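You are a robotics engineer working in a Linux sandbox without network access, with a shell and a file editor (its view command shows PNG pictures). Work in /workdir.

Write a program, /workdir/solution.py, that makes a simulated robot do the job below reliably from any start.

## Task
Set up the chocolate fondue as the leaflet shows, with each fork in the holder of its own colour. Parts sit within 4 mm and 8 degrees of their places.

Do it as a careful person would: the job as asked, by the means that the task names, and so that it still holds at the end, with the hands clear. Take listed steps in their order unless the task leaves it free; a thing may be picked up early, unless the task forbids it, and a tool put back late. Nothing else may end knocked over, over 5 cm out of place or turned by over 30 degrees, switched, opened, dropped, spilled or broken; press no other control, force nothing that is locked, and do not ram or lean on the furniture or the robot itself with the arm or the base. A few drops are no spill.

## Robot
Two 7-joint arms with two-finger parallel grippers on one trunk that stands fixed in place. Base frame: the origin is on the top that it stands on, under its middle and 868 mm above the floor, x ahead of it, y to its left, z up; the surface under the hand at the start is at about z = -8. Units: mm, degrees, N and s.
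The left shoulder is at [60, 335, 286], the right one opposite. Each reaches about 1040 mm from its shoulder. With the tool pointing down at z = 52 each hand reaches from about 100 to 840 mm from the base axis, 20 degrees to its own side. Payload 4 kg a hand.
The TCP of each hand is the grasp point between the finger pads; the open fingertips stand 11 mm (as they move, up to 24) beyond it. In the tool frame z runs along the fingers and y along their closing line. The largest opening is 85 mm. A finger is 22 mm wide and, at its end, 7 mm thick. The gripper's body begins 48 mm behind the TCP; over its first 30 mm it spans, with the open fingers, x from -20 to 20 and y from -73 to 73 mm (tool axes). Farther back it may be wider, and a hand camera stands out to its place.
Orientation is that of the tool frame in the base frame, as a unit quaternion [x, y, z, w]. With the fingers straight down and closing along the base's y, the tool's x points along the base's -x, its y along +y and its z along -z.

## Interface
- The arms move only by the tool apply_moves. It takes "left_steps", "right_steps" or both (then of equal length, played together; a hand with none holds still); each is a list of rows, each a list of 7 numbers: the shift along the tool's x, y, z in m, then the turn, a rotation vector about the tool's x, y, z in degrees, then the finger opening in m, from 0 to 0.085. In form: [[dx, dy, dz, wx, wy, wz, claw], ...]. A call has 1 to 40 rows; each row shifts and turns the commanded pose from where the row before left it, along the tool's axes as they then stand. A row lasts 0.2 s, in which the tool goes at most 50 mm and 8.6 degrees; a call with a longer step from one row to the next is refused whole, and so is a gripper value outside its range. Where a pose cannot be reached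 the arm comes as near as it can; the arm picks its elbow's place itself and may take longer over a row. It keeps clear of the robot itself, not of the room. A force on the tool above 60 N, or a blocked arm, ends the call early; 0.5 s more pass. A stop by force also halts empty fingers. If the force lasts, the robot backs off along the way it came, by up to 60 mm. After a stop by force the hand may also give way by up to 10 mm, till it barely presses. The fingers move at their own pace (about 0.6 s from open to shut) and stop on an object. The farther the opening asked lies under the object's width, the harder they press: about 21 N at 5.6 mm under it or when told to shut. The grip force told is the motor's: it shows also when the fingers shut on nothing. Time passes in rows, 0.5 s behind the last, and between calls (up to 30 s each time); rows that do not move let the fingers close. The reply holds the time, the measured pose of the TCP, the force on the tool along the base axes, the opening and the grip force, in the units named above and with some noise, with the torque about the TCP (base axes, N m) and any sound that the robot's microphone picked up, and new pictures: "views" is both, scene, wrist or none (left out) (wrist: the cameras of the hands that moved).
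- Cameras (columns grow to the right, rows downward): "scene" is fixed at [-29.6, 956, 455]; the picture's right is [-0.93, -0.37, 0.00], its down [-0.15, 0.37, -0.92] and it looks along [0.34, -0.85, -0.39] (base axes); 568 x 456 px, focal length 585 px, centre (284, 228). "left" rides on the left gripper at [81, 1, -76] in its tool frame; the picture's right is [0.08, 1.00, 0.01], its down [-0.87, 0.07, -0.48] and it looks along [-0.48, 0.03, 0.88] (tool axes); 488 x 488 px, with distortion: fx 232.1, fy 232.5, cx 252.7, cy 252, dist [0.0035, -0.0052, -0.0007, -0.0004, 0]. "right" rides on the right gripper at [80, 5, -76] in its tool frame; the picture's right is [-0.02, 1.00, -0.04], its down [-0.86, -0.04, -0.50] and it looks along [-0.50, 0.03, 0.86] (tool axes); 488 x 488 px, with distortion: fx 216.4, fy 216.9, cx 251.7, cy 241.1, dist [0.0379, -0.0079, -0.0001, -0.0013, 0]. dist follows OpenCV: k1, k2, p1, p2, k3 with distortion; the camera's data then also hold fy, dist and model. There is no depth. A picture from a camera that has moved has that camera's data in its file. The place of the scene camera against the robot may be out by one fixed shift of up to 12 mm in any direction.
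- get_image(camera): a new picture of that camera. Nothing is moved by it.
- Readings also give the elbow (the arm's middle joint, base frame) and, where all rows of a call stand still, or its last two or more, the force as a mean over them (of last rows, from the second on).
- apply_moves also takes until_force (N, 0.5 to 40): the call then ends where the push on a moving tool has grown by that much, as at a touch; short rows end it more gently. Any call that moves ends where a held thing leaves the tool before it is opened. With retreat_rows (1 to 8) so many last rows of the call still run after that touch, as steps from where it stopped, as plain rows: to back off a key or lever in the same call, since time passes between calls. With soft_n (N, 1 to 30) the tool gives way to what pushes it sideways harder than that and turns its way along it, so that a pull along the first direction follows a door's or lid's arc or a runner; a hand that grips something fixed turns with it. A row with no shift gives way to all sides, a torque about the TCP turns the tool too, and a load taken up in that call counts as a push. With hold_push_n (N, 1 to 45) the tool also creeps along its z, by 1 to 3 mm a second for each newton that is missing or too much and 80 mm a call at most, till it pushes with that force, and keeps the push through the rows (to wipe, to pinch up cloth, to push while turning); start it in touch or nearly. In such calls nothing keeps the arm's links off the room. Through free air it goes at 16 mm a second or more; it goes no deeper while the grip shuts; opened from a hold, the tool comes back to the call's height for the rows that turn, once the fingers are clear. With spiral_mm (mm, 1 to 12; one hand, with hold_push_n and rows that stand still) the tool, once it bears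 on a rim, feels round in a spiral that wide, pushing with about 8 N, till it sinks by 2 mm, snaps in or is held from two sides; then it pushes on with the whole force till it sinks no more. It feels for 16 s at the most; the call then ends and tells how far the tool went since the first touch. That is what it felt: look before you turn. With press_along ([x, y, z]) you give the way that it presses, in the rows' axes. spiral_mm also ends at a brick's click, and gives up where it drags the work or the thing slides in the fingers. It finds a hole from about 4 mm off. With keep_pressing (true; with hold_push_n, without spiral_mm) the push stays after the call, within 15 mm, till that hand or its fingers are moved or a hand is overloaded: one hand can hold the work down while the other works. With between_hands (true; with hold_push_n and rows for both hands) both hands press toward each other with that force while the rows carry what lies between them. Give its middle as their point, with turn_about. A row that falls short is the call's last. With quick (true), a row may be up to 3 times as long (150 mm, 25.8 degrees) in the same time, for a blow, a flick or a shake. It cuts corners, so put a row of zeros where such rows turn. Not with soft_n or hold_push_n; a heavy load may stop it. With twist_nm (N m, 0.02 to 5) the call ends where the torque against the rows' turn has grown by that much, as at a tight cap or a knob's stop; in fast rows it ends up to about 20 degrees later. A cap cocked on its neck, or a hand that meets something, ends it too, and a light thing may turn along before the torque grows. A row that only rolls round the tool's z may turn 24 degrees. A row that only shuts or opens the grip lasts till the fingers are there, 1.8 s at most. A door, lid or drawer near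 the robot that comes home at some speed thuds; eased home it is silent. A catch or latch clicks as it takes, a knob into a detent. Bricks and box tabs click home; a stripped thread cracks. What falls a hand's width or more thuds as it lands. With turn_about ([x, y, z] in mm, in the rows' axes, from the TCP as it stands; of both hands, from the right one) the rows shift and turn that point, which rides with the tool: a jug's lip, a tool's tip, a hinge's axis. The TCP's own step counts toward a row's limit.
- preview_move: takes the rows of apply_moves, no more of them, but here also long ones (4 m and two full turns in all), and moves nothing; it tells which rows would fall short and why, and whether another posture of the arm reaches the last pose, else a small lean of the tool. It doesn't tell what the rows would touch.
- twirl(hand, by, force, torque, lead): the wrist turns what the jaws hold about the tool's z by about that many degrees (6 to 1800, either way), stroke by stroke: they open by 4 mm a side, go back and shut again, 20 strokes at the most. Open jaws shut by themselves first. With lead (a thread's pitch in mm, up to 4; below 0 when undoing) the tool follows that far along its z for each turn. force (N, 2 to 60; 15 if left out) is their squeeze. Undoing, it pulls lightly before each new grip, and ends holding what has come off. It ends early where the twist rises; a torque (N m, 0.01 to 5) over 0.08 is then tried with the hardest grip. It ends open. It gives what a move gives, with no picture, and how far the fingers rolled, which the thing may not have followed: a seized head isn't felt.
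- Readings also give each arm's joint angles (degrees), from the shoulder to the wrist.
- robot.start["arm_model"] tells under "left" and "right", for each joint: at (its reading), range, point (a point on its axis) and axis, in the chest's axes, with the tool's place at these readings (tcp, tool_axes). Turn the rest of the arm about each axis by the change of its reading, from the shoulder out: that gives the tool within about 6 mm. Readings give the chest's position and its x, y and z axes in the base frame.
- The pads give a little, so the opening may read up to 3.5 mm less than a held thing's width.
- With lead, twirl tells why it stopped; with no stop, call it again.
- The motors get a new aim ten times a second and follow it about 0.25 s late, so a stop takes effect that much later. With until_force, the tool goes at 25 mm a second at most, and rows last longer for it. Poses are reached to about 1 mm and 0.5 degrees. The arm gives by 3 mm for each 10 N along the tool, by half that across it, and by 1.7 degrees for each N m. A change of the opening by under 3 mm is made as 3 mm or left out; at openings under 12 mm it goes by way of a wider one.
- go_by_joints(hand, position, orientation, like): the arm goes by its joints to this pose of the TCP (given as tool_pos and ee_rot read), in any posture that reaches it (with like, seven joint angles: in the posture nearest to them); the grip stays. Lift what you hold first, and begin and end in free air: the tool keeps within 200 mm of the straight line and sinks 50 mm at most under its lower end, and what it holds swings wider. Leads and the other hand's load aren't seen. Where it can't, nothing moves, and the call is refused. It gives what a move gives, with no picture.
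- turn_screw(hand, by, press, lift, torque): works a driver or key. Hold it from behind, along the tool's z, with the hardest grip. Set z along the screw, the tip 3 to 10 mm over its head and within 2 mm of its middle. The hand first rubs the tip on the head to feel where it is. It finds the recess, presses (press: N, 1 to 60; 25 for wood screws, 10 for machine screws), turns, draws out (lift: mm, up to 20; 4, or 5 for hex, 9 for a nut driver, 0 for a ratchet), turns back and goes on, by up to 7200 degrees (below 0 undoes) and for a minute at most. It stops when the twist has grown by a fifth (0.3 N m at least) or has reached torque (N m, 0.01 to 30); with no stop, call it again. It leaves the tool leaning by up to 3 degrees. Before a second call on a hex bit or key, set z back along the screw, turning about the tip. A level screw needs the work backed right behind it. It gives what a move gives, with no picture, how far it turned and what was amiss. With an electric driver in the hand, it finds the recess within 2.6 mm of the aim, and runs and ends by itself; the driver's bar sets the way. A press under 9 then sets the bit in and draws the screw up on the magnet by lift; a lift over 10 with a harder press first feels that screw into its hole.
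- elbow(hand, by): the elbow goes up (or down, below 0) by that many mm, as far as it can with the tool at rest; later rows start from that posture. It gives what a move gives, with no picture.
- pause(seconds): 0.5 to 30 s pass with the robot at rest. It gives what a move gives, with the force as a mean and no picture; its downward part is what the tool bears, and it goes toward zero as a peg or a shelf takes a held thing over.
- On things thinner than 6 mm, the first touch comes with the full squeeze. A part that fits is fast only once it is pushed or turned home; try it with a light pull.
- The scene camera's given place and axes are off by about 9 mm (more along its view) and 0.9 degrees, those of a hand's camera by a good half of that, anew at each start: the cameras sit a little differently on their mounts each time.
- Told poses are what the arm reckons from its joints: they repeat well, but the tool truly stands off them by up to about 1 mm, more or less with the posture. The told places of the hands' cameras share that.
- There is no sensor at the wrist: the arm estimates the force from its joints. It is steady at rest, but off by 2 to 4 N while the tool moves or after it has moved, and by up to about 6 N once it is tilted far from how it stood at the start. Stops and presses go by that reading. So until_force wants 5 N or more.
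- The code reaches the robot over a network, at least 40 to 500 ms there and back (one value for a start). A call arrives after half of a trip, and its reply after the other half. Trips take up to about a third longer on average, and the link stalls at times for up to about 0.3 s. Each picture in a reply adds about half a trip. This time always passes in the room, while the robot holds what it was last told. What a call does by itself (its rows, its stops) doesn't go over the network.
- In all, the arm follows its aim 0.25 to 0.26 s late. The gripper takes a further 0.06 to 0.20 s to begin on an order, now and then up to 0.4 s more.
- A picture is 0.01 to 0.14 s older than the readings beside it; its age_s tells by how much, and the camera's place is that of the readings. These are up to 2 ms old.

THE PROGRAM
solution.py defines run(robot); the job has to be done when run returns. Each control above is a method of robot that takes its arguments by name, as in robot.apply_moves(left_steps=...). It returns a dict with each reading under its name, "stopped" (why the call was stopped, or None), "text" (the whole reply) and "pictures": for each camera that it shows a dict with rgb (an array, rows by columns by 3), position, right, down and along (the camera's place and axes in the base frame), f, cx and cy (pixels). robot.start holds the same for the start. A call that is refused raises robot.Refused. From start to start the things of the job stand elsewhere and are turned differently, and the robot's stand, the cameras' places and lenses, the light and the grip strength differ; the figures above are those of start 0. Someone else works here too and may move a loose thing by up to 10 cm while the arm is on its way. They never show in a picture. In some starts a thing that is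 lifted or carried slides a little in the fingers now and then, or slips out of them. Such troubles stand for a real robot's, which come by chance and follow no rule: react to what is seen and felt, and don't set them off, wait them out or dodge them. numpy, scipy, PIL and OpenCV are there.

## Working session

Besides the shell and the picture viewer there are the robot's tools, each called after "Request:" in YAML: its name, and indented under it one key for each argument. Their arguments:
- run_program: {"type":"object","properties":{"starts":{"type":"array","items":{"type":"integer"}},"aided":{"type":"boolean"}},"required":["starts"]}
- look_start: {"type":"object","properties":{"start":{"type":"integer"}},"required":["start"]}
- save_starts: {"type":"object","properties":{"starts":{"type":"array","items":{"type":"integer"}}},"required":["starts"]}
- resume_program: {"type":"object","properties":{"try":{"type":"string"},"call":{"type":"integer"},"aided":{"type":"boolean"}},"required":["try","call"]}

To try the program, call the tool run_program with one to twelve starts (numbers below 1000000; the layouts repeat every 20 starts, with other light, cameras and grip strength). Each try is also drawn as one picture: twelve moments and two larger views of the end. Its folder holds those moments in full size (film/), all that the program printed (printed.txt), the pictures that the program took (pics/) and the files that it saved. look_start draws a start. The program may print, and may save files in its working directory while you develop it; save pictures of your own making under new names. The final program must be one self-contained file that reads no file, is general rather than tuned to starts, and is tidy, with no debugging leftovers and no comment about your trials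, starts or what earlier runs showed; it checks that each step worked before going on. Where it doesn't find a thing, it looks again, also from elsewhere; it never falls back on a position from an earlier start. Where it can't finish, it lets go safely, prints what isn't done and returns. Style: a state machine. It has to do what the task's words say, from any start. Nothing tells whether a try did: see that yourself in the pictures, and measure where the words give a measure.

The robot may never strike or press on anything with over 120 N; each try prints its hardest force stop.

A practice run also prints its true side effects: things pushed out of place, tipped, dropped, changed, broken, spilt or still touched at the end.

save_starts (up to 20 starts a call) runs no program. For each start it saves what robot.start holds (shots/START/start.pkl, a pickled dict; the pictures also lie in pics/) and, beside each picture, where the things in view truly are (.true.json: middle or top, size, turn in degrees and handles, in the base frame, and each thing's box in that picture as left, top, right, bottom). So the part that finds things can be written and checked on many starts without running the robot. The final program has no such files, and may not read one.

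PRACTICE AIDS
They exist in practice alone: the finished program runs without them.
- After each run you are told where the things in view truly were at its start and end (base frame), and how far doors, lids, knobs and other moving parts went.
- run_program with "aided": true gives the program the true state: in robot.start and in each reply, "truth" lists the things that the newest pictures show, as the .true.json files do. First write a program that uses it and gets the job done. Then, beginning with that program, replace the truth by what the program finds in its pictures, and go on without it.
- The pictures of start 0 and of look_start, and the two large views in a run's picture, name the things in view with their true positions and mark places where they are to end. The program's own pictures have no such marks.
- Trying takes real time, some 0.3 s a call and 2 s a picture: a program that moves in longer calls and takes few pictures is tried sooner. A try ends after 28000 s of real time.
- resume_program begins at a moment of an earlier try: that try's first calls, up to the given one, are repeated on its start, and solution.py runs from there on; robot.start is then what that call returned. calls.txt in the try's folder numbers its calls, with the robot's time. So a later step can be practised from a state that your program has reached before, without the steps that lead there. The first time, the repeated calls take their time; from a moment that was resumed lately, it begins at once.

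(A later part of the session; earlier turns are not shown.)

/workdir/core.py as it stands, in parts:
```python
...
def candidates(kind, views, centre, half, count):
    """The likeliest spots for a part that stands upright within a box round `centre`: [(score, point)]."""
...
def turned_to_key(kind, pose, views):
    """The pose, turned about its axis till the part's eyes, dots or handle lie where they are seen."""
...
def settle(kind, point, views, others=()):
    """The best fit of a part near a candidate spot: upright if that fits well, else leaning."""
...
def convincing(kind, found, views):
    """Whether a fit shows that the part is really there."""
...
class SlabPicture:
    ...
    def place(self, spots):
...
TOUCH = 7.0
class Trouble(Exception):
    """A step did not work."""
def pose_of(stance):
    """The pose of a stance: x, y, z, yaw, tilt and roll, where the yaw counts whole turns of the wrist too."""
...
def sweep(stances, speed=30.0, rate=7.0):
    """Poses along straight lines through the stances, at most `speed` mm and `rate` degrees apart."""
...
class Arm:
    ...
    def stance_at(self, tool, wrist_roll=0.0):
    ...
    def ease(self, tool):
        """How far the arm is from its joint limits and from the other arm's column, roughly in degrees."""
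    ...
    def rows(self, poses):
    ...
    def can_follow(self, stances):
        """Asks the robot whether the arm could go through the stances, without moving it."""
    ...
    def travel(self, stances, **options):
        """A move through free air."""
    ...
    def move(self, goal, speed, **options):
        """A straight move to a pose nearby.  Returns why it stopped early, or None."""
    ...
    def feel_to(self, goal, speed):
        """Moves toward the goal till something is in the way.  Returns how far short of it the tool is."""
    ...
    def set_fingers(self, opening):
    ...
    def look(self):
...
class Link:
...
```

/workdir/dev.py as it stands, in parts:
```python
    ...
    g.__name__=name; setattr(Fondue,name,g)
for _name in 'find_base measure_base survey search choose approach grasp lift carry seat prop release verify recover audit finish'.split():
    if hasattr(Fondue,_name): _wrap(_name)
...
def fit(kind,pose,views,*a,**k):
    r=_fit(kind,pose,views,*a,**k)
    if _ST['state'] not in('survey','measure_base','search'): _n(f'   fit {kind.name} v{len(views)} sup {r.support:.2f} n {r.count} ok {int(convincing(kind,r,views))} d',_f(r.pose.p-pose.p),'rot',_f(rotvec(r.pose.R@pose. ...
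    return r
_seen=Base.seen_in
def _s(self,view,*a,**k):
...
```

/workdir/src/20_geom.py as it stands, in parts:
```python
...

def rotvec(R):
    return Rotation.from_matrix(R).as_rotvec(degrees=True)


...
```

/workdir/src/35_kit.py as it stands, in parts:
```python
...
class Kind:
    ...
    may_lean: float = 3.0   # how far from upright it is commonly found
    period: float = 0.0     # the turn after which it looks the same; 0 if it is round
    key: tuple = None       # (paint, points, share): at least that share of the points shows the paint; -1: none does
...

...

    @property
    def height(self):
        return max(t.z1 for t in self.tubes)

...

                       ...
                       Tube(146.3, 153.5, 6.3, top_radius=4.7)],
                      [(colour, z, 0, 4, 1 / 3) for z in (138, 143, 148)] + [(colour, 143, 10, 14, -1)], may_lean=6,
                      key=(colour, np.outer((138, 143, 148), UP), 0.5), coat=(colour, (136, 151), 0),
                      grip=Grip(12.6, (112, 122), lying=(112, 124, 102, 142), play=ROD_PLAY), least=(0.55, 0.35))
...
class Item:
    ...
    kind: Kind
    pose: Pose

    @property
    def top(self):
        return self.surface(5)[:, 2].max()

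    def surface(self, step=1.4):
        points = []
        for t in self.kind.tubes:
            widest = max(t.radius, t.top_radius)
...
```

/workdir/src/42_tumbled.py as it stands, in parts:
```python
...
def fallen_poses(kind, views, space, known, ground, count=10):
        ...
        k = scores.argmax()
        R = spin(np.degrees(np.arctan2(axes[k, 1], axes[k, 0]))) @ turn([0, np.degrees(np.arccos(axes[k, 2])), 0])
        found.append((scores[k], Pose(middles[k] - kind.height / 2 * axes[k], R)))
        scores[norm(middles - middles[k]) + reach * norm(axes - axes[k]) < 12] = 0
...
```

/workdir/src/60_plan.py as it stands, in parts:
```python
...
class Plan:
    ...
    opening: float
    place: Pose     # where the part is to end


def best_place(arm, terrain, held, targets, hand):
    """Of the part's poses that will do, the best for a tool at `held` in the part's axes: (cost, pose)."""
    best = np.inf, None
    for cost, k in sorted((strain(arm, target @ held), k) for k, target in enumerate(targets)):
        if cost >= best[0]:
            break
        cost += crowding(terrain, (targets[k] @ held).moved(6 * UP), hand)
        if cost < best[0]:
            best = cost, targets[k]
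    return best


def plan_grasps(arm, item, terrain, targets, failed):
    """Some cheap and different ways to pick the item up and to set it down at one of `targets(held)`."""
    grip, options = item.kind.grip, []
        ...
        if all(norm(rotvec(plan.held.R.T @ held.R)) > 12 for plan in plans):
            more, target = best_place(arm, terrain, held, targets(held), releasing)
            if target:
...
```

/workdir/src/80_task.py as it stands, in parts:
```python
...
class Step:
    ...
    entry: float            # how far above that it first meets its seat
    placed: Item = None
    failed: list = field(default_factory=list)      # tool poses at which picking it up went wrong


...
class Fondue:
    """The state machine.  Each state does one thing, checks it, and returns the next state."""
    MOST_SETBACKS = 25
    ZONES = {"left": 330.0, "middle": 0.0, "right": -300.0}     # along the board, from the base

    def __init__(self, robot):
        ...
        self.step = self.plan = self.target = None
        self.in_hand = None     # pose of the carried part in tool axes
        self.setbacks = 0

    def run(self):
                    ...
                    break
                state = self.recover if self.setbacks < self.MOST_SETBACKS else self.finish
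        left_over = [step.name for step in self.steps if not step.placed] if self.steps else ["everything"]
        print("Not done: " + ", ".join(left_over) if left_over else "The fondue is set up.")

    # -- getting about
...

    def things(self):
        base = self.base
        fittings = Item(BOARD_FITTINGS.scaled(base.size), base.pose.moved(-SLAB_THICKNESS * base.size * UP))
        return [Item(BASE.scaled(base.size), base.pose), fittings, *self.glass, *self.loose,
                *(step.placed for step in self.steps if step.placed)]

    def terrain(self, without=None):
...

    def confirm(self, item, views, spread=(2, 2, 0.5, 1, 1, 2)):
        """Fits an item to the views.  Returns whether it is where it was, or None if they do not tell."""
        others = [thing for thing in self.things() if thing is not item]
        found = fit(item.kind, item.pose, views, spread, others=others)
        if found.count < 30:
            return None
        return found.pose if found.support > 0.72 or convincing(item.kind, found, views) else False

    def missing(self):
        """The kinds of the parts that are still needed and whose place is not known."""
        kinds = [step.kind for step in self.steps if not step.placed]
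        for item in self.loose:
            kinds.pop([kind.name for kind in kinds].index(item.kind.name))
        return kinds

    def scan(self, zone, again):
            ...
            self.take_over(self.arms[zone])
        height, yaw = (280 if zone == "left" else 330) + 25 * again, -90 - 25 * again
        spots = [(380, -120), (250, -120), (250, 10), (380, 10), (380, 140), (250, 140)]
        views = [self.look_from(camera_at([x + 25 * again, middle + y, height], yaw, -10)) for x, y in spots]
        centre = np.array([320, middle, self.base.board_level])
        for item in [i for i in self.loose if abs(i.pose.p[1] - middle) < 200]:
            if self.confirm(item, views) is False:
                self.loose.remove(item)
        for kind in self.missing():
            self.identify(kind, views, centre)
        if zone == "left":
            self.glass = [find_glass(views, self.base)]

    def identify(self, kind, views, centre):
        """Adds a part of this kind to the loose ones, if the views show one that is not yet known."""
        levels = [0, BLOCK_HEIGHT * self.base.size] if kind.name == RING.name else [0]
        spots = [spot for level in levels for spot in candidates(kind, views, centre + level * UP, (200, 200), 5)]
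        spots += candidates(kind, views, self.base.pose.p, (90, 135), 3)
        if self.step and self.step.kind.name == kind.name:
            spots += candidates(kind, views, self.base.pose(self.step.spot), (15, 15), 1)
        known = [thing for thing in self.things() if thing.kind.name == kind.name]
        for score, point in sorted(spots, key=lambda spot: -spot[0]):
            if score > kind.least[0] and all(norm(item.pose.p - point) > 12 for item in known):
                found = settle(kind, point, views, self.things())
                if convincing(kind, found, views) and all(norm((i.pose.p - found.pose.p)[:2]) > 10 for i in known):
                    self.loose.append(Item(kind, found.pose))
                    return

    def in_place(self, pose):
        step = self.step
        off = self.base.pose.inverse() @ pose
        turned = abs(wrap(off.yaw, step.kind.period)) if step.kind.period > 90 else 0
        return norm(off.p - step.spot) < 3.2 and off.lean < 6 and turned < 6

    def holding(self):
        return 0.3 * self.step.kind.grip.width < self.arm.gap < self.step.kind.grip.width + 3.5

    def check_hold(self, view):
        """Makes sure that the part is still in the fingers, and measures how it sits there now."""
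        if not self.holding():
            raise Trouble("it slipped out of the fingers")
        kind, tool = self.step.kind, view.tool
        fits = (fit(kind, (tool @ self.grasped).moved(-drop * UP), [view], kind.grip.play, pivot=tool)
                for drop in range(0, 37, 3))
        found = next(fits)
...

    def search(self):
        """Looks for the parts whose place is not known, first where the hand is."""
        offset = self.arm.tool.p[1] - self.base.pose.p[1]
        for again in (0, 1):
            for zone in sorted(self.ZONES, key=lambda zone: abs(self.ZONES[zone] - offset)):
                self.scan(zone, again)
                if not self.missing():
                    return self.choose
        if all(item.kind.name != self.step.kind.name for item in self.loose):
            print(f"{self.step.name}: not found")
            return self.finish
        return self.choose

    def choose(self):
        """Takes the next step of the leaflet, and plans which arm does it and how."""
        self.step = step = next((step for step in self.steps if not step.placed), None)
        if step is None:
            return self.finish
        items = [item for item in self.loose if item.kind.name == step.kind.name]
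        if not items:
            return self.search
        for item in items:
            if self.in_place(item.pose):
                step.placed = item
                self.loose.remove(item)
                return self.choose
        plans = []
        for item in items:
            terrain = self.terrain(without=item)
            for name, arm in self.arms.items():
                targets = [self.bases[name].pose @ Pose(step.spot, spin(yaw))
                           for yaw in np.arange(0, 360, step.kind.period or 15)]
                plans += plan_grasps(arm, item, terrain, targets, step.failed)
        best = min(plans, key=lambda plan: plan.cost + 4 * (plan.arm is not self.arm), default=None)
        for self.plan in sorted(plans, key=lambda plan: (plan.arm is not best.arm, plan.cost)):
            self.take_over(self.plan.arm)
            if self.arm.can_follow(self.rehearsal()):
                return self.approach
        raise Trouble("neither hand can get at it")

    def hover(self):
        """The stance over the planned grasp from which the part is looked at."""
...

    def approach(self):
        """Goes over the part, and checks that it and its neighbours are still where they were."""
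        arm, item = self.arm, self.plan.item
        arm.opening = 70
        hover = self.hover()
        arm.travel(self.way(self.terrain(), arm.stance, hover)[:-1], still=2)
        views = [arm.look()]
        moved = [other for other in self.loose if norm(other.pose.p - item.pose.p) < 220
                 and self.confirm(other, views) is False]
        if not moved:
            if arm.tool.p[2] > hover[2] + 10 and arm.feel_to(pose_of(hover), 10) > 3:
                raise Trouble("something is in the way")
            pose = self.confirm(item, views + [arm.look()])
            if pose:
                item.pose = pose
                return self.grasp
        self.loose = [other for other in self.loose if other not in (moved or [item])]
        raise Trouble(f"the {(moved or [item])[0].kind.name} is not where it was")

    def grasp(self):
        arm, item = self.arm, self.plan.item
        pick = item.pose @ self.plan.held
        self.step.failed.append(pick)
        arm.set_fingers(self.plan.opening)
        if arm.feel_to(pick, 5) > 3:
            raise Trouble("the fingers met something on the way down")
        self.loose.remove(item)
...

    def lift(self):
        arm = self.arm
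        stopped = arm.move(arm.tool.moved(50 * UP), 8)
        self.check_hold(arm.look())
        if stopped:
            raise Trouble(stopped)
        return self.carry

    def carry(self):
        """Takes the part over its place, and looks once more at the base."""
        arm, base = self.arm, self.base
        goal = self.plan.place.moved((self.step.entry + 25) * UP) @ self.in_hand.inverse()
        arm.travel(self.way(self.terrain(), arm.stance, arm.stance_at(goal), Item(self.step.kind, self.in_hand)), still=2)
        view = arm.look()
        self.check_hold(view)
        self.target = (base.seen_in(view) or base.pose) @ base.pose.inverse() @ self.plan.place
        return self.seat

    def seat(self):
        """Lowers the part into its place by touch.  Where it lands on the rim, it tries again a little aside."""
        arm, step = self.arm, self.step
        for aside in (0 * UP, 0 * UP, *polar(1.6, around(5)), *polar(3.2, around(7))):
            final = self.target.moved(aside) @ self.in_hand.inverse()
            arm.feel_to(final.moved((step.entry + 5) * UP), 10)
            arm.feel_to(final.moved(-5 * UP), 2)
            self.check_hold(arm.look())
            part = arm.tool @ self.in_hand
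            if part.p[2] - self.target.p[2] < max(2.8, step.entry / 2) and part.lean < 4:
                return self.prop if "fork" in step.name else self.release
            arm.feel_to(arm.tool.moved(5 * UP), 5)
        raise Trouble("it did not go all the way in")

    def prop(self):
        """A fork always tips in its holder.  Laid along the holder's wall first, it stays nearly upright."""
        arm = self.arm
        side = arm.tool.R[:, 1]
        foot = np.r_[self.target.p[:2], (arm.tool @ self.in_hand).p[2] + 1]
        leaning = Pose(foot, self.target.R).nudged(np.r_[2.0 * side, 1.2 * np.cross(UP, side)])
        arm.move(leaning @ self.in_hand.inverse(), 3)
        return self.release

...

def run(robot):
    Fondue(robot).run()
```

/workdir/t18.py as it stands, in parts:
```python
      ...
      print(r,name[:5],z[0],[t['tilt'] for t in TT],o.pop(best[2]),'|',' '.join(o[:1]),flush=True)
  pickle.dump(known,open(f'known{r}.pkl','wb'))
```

```bash
cd /workdir && rm -rf src_v2 && cp -r src src_v2 && python3 - <<'E'
from ed import *
open('src/42_tumbled.py','a').write('''

def fit_fallen(kind, views, space, known, ground):
    """Fits of a part in any posture, the likeliest first."""
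    rated, upset = [], Pose(kind.height * UP, turn([0, 180, 0]))
    for score, guess in fallen_poses(kind, views, space, known, ground):
        for pose in (guess, guess @ upset):
            if kind.grip.lying or pose.lean < 90:
                found = fit(kind, pose, views, (4, 4, 4, 6, 6, 0), (4, 2.5), known)
                pose = turned_to_key(kind, found.pose, views) if kind.period > 90 else found.pose
                found = fit(kind, pose, views, (4, 4, 4, 6, 6, 2), others=known)
                if found.count > 60:
                    rated.append((score + 3 * found.support, found))
    return [found for _, found in sorted(rated, key=lambda pair: -pair[0])]
''')
sub('42_tumbled.py','''        R = spin(np.degrees(np.arctan2(axes[k, 1], axes[k, 0]))) @ turn([0, np.degrees(np.arccos(axes[k, 2])), 0])
        found.append((scores[k], Pose(middles[k] - kind.height / 2 * axes[k], R)))''','''        found.append((scores[k], Pose(middles[k] - kind.height / 2 * axes[k], pointing(axes[k]))))''',
'''if kind.period > 90 else found.pose
''','''if kind.period > 90 else Pose(found.pose.p, pointing(found.pose.axis))
''')
sub('20_geom.py','''def rotvec(R):''','''def pointing(axis):
    """Axes whose z is the given direction and whose y is level."""
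    x, y, z = axis
    return spin(np.degrees(np.arctan2(y, x))) @ turn([0, np.degrees(np.arctan2(np.hypot(x, y), z)), 0])


def rotvec(R):''')
sub('35_kit.py','''    pose: Pose

    @property
    def top(self):''','''    pose: Pose
    inspected: bool = False

    @property
    def middle(self):
        return self.pose(self.kind.height / 2 * UP)

    @property
    def top(self):''','''    period: float = 0.0 ''','''    tips_over: bool = False     # whether it stands only by leaning on its holder
    period: float = 0.0 ''',"may_lean=6,\n","may_lean=6, tips_over=True,\n")
sub('60_plan.py','''    place: Pose     # where the part is to end
''','''    place: Pose     # where the part is to end


def resting_places(base, kind, held, lean):
    """Poses on the board, standing or lying along it, in which a part that is held so can be set down."""
    tilt = np.degrees(np.arctan2(held.R[2, 0], held.R[2, 2])) + 180
    places = []
    for yaw, side in product((0, 180) if lean else around(12), {lean, -lean}):
        R = frame(base.pose.yaw + yaw, wrap(tilt + side)) @ held.R.T
        raised = kind.grip.width / 2 if lean else kind.height / 2
        for x, y in product((-390, -300, -240, 240, 300, 360), (-70, -10, 50, 110)):
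            spot = base.pose(np.array([x, y, -SLAB_THICKNESS]) * base.size)
            places.append(Pose(spot + raised * UP - kind.height / 2 * R[:, 2], R))
    return places
''')
E
python3 - <<'E'
from ed import *
f='80_task.py'
sub(f,'''    placed: Item = None
''','''    placed: Item = None
    tries: int = 0          # how often it has been let go in its place
''','''        self.in_hand = None     # pose of the carried part in tool axes
        self.setbacks = 0
''','''        self.direct = True      # whether the plan ends in the part's place, or only at a rest on the board
        self.grasped = self.in_hand = None      # the carried part in tool axes: as taken, and as last seen
        self.second_go = False  # whether the carried part has already met with trouble
        self.setbacks = self.audits = 0
''')
between(f,'    def confirm(','    def missing','''    def confirm(self, item, views, spread=(2, 2, 0.5, 1, 1, 2)):
        """An item's pose as the views show it; False if it is not about where it was, None if they do not tell."""
        kind, others = item.kind, [thing for thing in self.things() if thing is not item]
        found = fit(kind, item.pose, views, spread, others=others)
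        if kind.tips_over and item.pose.lean < 10:
            rim = Pose(item.pose(HOLDER_HEIGHT * UP))
            starts = [rim.nudged(np.r_[0, 0, 0, lean]) @ rim.inverse() @ item.pose for lean in (0 * UP, *polar(3.5, around(6)))]
            found = max([found] + [fit(kind, start, views, (1.5, 1.5, 0.3, 3, 3, 0), (5, 3, 2, 1.2), others, pivot=rim)
                                   for start in starts], key=lambda other: other.support)
        if found.count < 30:
            return None
        return found.pose if found.support > 0.72 or convincing(kind, found, views) else False

''')
between(f,'        centre = np.array([320, middle','    def holding','''        centre = np.array([320, middle, self.base.board_level])
        for item in [i for i in self.loose if abs(i.pose.p[1] - middle) < 200]:
            if self.confirm(item, views) is False:
                self.loose.remove(item)
        for kind in self.missing():
            found = self.find_standing(kind, views, centre, 200)
            if found:
                self.loose.append(Item(kind, found.pose))
        if zone == "left":
            self.glass = [find_glass(views, self.base)]
        return views, centre

    def find_standing(self, kind, views, centre, half):
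        """The fit of a part of this kind that stands round `centre` or on the base and is not yet known, or None."""
        base = self.base
        levels = base.board_level + np.array([0, BLOCK_HEIGHT if kind.name == RING.name else -BOARD_THICKNESS]) * base.size
        spots = [spot for z in levels for spot in candidates(kind, views, [*centre[:2], z], (half, half), 5)]
        spots += candidates(kind, views, base.pose.p, (90, 135), 3)
        spots += [candidates(kind, views, base.pose(step.spot), (15, 15), 1)[0]
                  for step in self.steps if step.kind.name == kind.name and (step.tries or step is self.step)]
        known = [thing for thing in self.things() if thing.kind.name == kind.name]
        for score, point in sorted(spots, key=lambda spot: -spot[0]):
            if score > kind.least[0] and all(norm(item.pose.p - point) > 12 for item in known):
                found = settle(kind, point, views, self.things())
                if convincing(kind, found, views) and all(norm((i.pose.p - found.pose.p)[:2]) > 10 for i in known):
                    return found
        return None

    def find_fallen(self, kind, views, centre, half):
        """Fits of a part of this kind in any posture round `centre`, the likeliest first."""
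        base = self.base
        ground = base.ground()
        for arm in self.arms.values():
            ground[norm(Terrain.points()[..., :2] - arm.shoulder[:2]) < 85] = 300
        space = np.concatenate([grid(Pose(np.array([*centre[:2], base.board_level + z])), half, half, 4).reshape(-1, 3)
                                for z in range(-8, 130, 6)])
        holders = Item(Kind("holders", BASE.tubes[:4]).scaled(base.size), base.pose)
        return fit_fallen(kind, views, space[space[:, 2] > ground[Terrain.cells(space)]], [holders, *self.parts()], ground)

    def look_round(self, point, floor):
        """Close views of a point from four sides, with the hand above the floor."""
        terrain, hand = self.terrain(), np.concatenate(hand_points(70))
        stations = [looking_at(point, 190, yaw + 7 * self.setbacks, -10) for yaw in around(7)]
        stations = [tool.moved(max(0, terrain.lift_needed(tool(hand)), floor - tool(hand)[:, 2].min()) * UP)
                    for tool in stations]
        self.take_over(max(self.arms.values(),
                           key=lambda arm: min(sorted(map(arm.ease, stations))[-4], 12) + (arm is self.arm)))
        arm = self.arm
        arm.opening = 85
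        stations = [tool for tool in sorted(stations, key=arm.ease)[-4:] if arm.ease(tool) > 2]
        return [self.look_from(tool) for tool in sorted(stations, key=lambda tool: arm.stance_at(tool)[3])]

    def inspect(self, item):
        """Looks closely at a loose item that is in doubt.  Corrects its pose, or strikes it off."""
        views = self.look_round(item.middle, item.top + 15)
        self.loose.remove(item)
        if len(views) >= 3:
            found = self.find_standing(item.kind, views, item.middle, 130)
            if not found or found.support < 0.75:
                bar = found.support + 0.1 if found else 0.66
                fits = self.find_fallen(item.kind, views, item.middle, 110)
                found = next((other for other in fits[:1] if other.support > bar), found)
            if found:
                self.loose.append(Item(item.kind, found.pose, inspected=True))

    def in_place(self, step, pose):
        off = self.base.pose.inverse() @ pose
        turned = abs(wrap(off.yaw, step.kind.period)) if step.kind.period > 90 else 0
        half_way = step.kind.height / 2 * UP
        middle_off = norm(off(half_way) - step.spot - half_way) if step.tries < self.MOST_TRIES else 0
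        return max(norm(off.p - step.spot), middle_off) < 3.4 + 0.1 * step.tries and max(off.lean, turned) < 6.5

    def measure(self, step, views):
        """Measures a part that has been placed.  If it is off its place or not seen there, it counts as loose again."""
        item = step.placed
        pose = self.confirm(item, views, (2, 2, 2, 2, 2, 3))
        item.pose = pose or item.pose
        if not (pose and self.in_place(step, pose)):
            step.placed = None
            self.loose.append(item)
        return bool(pose)

''')
sub(f,'''        return [Item(BASE.scaled(base.size), base.pose), fittings, *self.glass, *self.loose,
                *(step.placed for step in self.steps if step.placed)]
''','''        return [Item(BASE.scaled(base.size), base.pose), fittings, *self.glass, *self.parts()]
''','''    def things(self):''','''    def parts(self):
        return self.loose + [step.placed for step in self.steps if step.placed]

    def things(self):''','    MOST_SETBACKS = 25\n','    MOST_SETBACKS, MOST_TRIES, MOST_AUDITS = 25, 5, 4\n')
between(f,'    def search(','    def hover','''    def search(self):
        """Looks for the parts whose place is not known, first where the hand is."""
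        offset = self.arm.tool.p[1] - self.base.pose.p[1]
        for again, zone in product((0, 1), sorted(self.ZONES, key=lambda zone: abs(self.ZONES[zone] - offset))):
            views, centre = self.scan(zone, again)
            for kind in self.missing():
                for found in self.find_fallen(kind, views, centre, 210)[:1]:
                    if found.support > 0.62 - 0.2 * again:
                        self.loose.append(Item(kind, found.pose))
                        self.inspect(self.loose[-1])
            if not self.missing():
                break
        if all(item.kind.name != self.step.kind.name for item in self.loose):
            print(f"{self.step.name}: not found")
            return self.finish
        return self.choose

    def choose(self):
        """Takes the next step of the leaflet, and plans which arm does it and how."""
        self.step = step = next((step for step in self.steps if not step.placed), None)
        if step is None:
            return self.audit
        items = [item for item in self.loose if item.kind.name == step.kind.name]
        for item in items:
            if self.in_place(step, item.pose):
                step.placed = item
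                self.loose.remove(item)
                return self.choose
        if not items:
            return self.search
        items = [item for item in items if self.in_seat(item)] or items
        for self.direct, rest in ((True, None), (False, 0), (False, 90)):
            plans = [plan for item in items for plan in self.plans_for(item, rest)]
            best = min(plans, key=lambda plan: plan.cost + 4 * (plan.arm is not self.arm), default=None)
            for self.plan in sorted(plans, key=lambda plan: (plan.arm is not best.arm, plan.cost)):
                self.take_over(self.plan.arm)
                if self.arm.can_follow(self.rehearsal()):
                    return self.approach
        self.inspect(items[0])
        raise Trouble("neither hand can get at it")

    def in_seat(self, item):
        return norm(item.pose.p - self.base.pose(self.step.spot)) < 7 and item.pose.lean < 10

    def plans_for(self, item, rest):
        """Plans that take the item to its place, or else to a rest on the board at that lean."""
        step, terrain = self.step, self.terrain(without=item)
        if rest is not None and (item.pose.lean < 45 or rest == 0 and step.kind.height > step.kind.grip.width):
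            return []
        body = Item(step.kind, Pose(np.zeros(3))).surface(5)

        def targets(arm, held):
            base = self.bases[arm.name]
            if rest is None:
                return [base.pose @ Pose(step.spot, spin(yaw)) for yaw in np.arange(0, 360, step.kind.period or 15)]
            return [pose for pose in resting_places(base, step.kind, held, rest)
                    if norm(pose.p - item.pose.p) > 30 and terrain.clearance(pose(body) + 18 * UP) >= 15]

        return [plan for arm in self.arms.values() for plan in plan_grasps(arm, item, terrain, targets, step.failed)]

''')
sub('60_plan.py','targets(held), releasing','targets(arm, held), releasing','`targets(held)`','`targets(arm, held)`')
between(f,'    def approach(','    def grasp','''    def approach(self):
        """Goes over the part, and checks that it and its neighbours are still where they were."""
        arm, item = self.arm, self.plan.item
        arm.opening = 70
        hover = self.hover()
        arm.travel(self.way(self.terrain(), arm.stance, hover)[:-1], still=2)
        views = [arm.look()]
        moved = [other for other in self.loose if norm(other.pose.p - item.pose.p) < 220
                 and not other.inspected and self.confirm(other, views) is False]
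        if not moved:
            if arm.tool.p[2] > hover[2] + 10 and arm.feel_to(pose_of(hover), 10) > 3:
                self.step.failed.append(pose_of(hover))
                raise Trouble("something is in the way")
            views.append(arm.look())
            if item.inspected:
                return self.grasp
            if self.confirm(item, views[1:]):
                item.pose = self.confirm(item, views) or item.pose
                return self.grasp
            arm.feel_to(views[0].tool, 10)
        for other in moved or [item]:
            print(f"The {other.kind.name} may have moved.")
            self.inspect(other)
        return self.search if self.missing() else self.choose

''')
between(f,'    def lift(','    def carry','''    def lift(self):
        """Raises the part.  If it lay partly under something, it is then drawn out lengthwise."""
        arm, item = self.arm, self.plan.item
        self.second_go, self.target = False, self.plan.place
        if self.direct and self.in_seat(item) and item.kind.period < 90:
            return self.centre
        stopped = arm.move(arm.tool.moved(50 * UP), 8)
        self.check_hold(arm.look())
        if stopped:
            raise Trouble(stopped)
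        if item.pose.lean > 45:
            terrain, body = self.terrain(), item.surface(5) + 50 * UP
            back = unit((arm.tool.p - item.middle) * (1, 1, 0))
            way_out = next((d for d in range(0, 130, 10) if terrain.clearance(body + d * back) >= 3), 0)
            arm.feel_to(arm.tool.moved(way_out * back), 8)
        return self.carry if self.direct else self.rest

    def set_down(self, pose):
        """Puts the carried part down by touch."""
        arm = self.arm
        home = pose @ self.in_hand.inverse()
        arm.travel(self.way(self.terrain(), arm.stance, arm.stance_at(home.moved(55 * UP)), Item(self.step.kind, self.in_hand)))
        arm.feel_to(home.moved(-4 * UP), 3)
        self.loose.append(Item(self.step.kind, pose))
        self.let_go(self.loose[-1])

    def let_go(self, item):
        arm = self.arm
        arm.set_fingers(item.kind.grip.width + RELEASE_PLAY)
        self.in_hand = None
        arm.feel_to(arm.tool.moved((item.top - arm.tool.p[2] + 90) * UP), 10)

    def rest(self):
        """Sets the part down on the board, to take it anew."""
        self.setbacks += 1
        self.set_down(self.plan.item.pose if self.direct else self.plan.place)
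        self.inspect(self.loose[-1])
        return self.choose

''')
between(f,'    def prop(','def run(robot)','''    def centre(self):
        """Shifts the part within its seat.  A fork is laid along its holder's wall, where it stays nearly upright."""
        arm = self.arm
        part = arm.tool @ self.in_hand
        goal = Pose(np.r_[self.target.p[:2], part.p[2] + 1], spin(part.yaw))
        if self.step.kind.tips_over:
            side = arm.tool.R[:, 1] * (-1) ** self.step.tries
            goal = goal.nudged(np.r_[2.0 * side, 1.2 * np.cross(UP, side)])
        arm.move(goal @ self.in_hand.inverse(), 3, until_force=2 * TOUCH)
        return self.release

    def release(self):
        step = self.step
        step.placed, step.tries = Item(step.kind, self.plan.place), step.tries + 1
        self.let_go(step.placed)
        return self.verify

    def verify(self):
        self.arm.set_fingers(70)
        if not self.measure(self.step, [self.base.anchor(self.arm.look())]):
            self.inspect(self.loose[-1])
        return self.choose

    def audit(self):
        """Measures the pot and the forks once more, now that the hands have been round them."""
        self.audits += 1
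        if self.audits > self.MOST_AUDITS:
            return self.finish
        views = [self.base.anchor(view) for view in self.look_round(self.base.pose(120 * UP), self.base.pose.p[2] + 200)]
        for step in self.steps[-5:]:
            if not self.measure(step, views):
                self.inspect(self.loose[-1])
        return self.finish if all(step.placed for step in self.steps) else self.choose

    def recover(self):
        """After trouble: goes on with the part if it is still held, else backs off and looks round."""
        if len(self.bases) < 2:
            return self.measure_base if self.bases else self.find_base
        arm = self.arm
        if self.in_hand and self.holding():
            arm.move(arm.tool.moved(25 * UP), 8)
            self.second_go = not self.second_go
            return self.carry if self.direct and self.second_go else self.rest
        self.in_hand = None
        arm.set_fingers(max(arm.opening, arm.gap + 8))
        arm.feel_to(arm.tool.moved(60 * UP), 10)
        return self.search if self.step else self.choose

    def finish(self):
        """Sets down what is still held, and takes the hand away."""
        if self.in_hand and self.holding():
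            self.set_down(self.plan.item.pose)
        self.stand_by()
        self.park()
        return None


''')
sub(f,'return self.prop if "fork" in step.name else self.release','return self.centre if step.kind.tips_over else self.release',
'''                state = self.recover if self.setbacks < self.MOST_SETBACKS else self.finish
''','''                state = self.recover
            if state and self.setbacks >= self.MOST_SETBACKS:
                state = self.finish
''','''        height, yaw = (280''','''        self.arm.opening = 85
        height, yaw = (280''')
sub('70_scene.py','''    @property
    def board_level''','''    def anchor(self, view):
        """Corrects a view's place by where it shows the base."""
        view.pose = self.pose @ (self.seen_in(view) or self.pose).inverse() @ view.pose
        return view

    @property
    def board_level''')
sub('dev.py',"seat prop release","seat centre rest release","if _ST['state'] not in('survey','measure_base','search'): _n(f'   fit","if 0: _n(f'   fit",
"_seen=Base.seen_in","""_conf=Fondue.confirm
def _c(self,item,views,*a):
    r=_conf(self,item,views,*a); f=_fit(item.kind,r or item.pose,views,(1,1,.5,.3,.3,.5),others=[t for t in self.things() if t is not item])
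    _n(f'   confirm {item.kind.name} v{len(views)} sup {f.support:.2f} n {f.count}',r and ('d '+_f(r.p-item.pose.p)+' -> '+_ps(r)+' mid '+_f(r(item.kind.height/2*UP)))); return r
Fondue.confirm=_c
_hold=Fondue.check_hold
def _h(self,view):
    a,g=self.in_hand,self.grasped; _hold(self,view); f=_fit(self.step.kind,view.tool@self.in_hand,[view],(.1,)*6,(1.2,))
    _n(f'   hold sup {f.support:.2f} n {f.count}','SLID' if g is not self.grasped else '','d',_f(self.in_hand.p-g.p),'rot',_f(rotvec(self.in_hand.R@g.R.T)),'->',_ps(view.tool@self.in_hand))
Fondue.check_hold=_h
_insp=Fondue.inspect
def _i(self,item):
    st=_ST['state']; _ST['state']='inspect'; _n('   INSPECT',item.kind.name,'mid',_f(item.middle),'lean',round(item.pose.lean)); n=len(self.loose); _insp(self,item); _ST['state']=st
    _n('   INSPECTED',len(self.loose)==n and (_f(self.loose[-1].middle),round(self.loose[-1].pose.lean,1),_f(self.loose[-1].pose.axis,2)))
Fondue.inspect=_i
_ff=Fondue.find_fallen
def _g(self,kind,*a):
    r=_ff(self,kind,*a); _n('   fallen',kind.name,*[f'{f.support:.2f}@{_f(f.pose(kind.height/2*UP),0)}{_f(f.pose.axis,2)}' for f in r[:4]]); return r
Fondue.find_fallen=_g
_fs=Fondue.find_standing
def _k(self,kind,*a):
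    r=_fs(self,kind,*a); r and _n('   standing',kind.name,f'{r.support:.2f}',_ps(r.pose)); return r
Fondue.find_standing=_k
_seen=Base.seen_in""")
E
cat > exp4.py <<'E'
# drop some parts once on their way, then let the program recover
_carry0=Fondue.carry
def _carry(self):
    if self.step.name not in _ST['drops']: return _carry0(self)
    _ST['drops'].remove(self.step.name); arm=self.arm; rng=_ST['rng']
    goal = self.plan.place.moved((self.step.entry + 25) * UP) @ self.in_hand.inverse()
    poses=sweep([arm.stance]+self.way(self.terrain(), arm.stance, arm.stance_at(goal), Item(self.step.kind, self.in_hand)))[:40]
    k=int(rng.integers(3,max(4,int(len(poses)*0.5)))); rows=arm.rows(poses[:k+3])
    for r in list(rows.values())[0][k:]: r[6]=min(arm.gap+14,85)/1000
    self.link.call('apply_moves',**rows,views='none'); _n('DROP',self.step.name,k,len(poses)); arm.set_fingers(0)
    raise Trouble('test drop')
Fondue.carry=_carry
_run=run
def run(robot):
    rng=_ST['rng']=np.random.default_rng(int(np.sum(robot.start['pictures']['scene']['rgb'][:50])))
    _ST['drops']=[f'leg {rng.integers(1,4)}',str(rng.choice(COLOURS))+' fork']; _run(robot)
E
./build.sh dev.py exp4.py; cat > t21.py <<'E'
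from t20 import *
from drop import *
for r in map(int,sys.argv[1:]):
    V,b,s,T=scene(r); job,b,k=mkjob(0,b,s); known=pickle.load(open(f'known{r}.pkl','rb'))[1:]; o=[]
    for it in known:
        if it.pose.lean<12 or (it.kind.period>90 and it.pose.lean>90) or min(norm(it.middle-t['centre']) for t in T)>(25 if it.kind.period>90 else 5): continue
        i=[st.kind.name for st in job.steps].index(it.kind.name); job.step=job.steps[i]; job.loose=[it]
        if it.pose.lean>45: it.pose=Pose(it.pose.p,pointing(it.pose.axis))
        for j,x in enumerate(job.steps): x.placed=Item(x.kind,b@Pose(x.spot)) if j<i else None
        for rest in (None,0,90):
            P=min(job.plans_for(it,rest),key=lambda p:p.cost,default=None)
            if P: break
        o.append(f"{it.kind.name[:5]}{it.pose.lean:.0f}:"+(f"{'' if rest is None else f'R{rest}/{P.place.lean:.0f}'}{P.arm.name[0]}{P.cost:.0f}" if P else f'NONE{it.middle.round()}'))
    print(r,' '.join(o),flush=True)
E
(python3 t21.py 20 25 28 > o1.txt &) ; time python3 t21.py 22 27 30 > o2.txt; sleep 10; cat o1.txt o2.txt
```

```text
20 fuel 91:NONE[254. 541.  13.] leg103:NONE[293.  95.  34.] red f96:NONE[ 165. -225.    6.] green96:NONE[ 165. -175.    6.] blue 90:NONE[263. -86.  28.] yello77:NONE[198. 245.  19.]
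25 flame90:NONE[264.  61.  46.] fuel 89:NONE[290. 170.  22.] green97:NONE[ 161. -206.    5.] yello89:NONE[ 342. -365.    7.]
28 fuel 178:NONE[267. 166.  17.] leg89:NONE[364.  15.  28.] red f88:NONE[ 302. -281.    8.] green97:NONE[ 199. -181.    6.]
22 pot r22:l11 fuel 92:NONE[303. 334.  23.] leg92:NONE[405. 243.   8.] leg71:NONE[265. 283.  22.] leg75:NONE[367. 283.  18.] red f109:NONE[369. 156.  32.] green98:NONE[245.   9.  36.] blue 87:NONE[313. -17.  25.]
27 pot r18:r12 burne30:r16 green90:NONE[145. -24.  -1.] blue 88:NONE[272. -18.  27.]
30 leg91:NONE[303.  62.  32.] red f86:NONE[ 227. -175.   30.] green92:NONE[ 225. -160.   33.] blue 91:NONE[ 348. -154.   14.]
real	0m7.678s
user	0m8.060s
sys	0m0.277s
```

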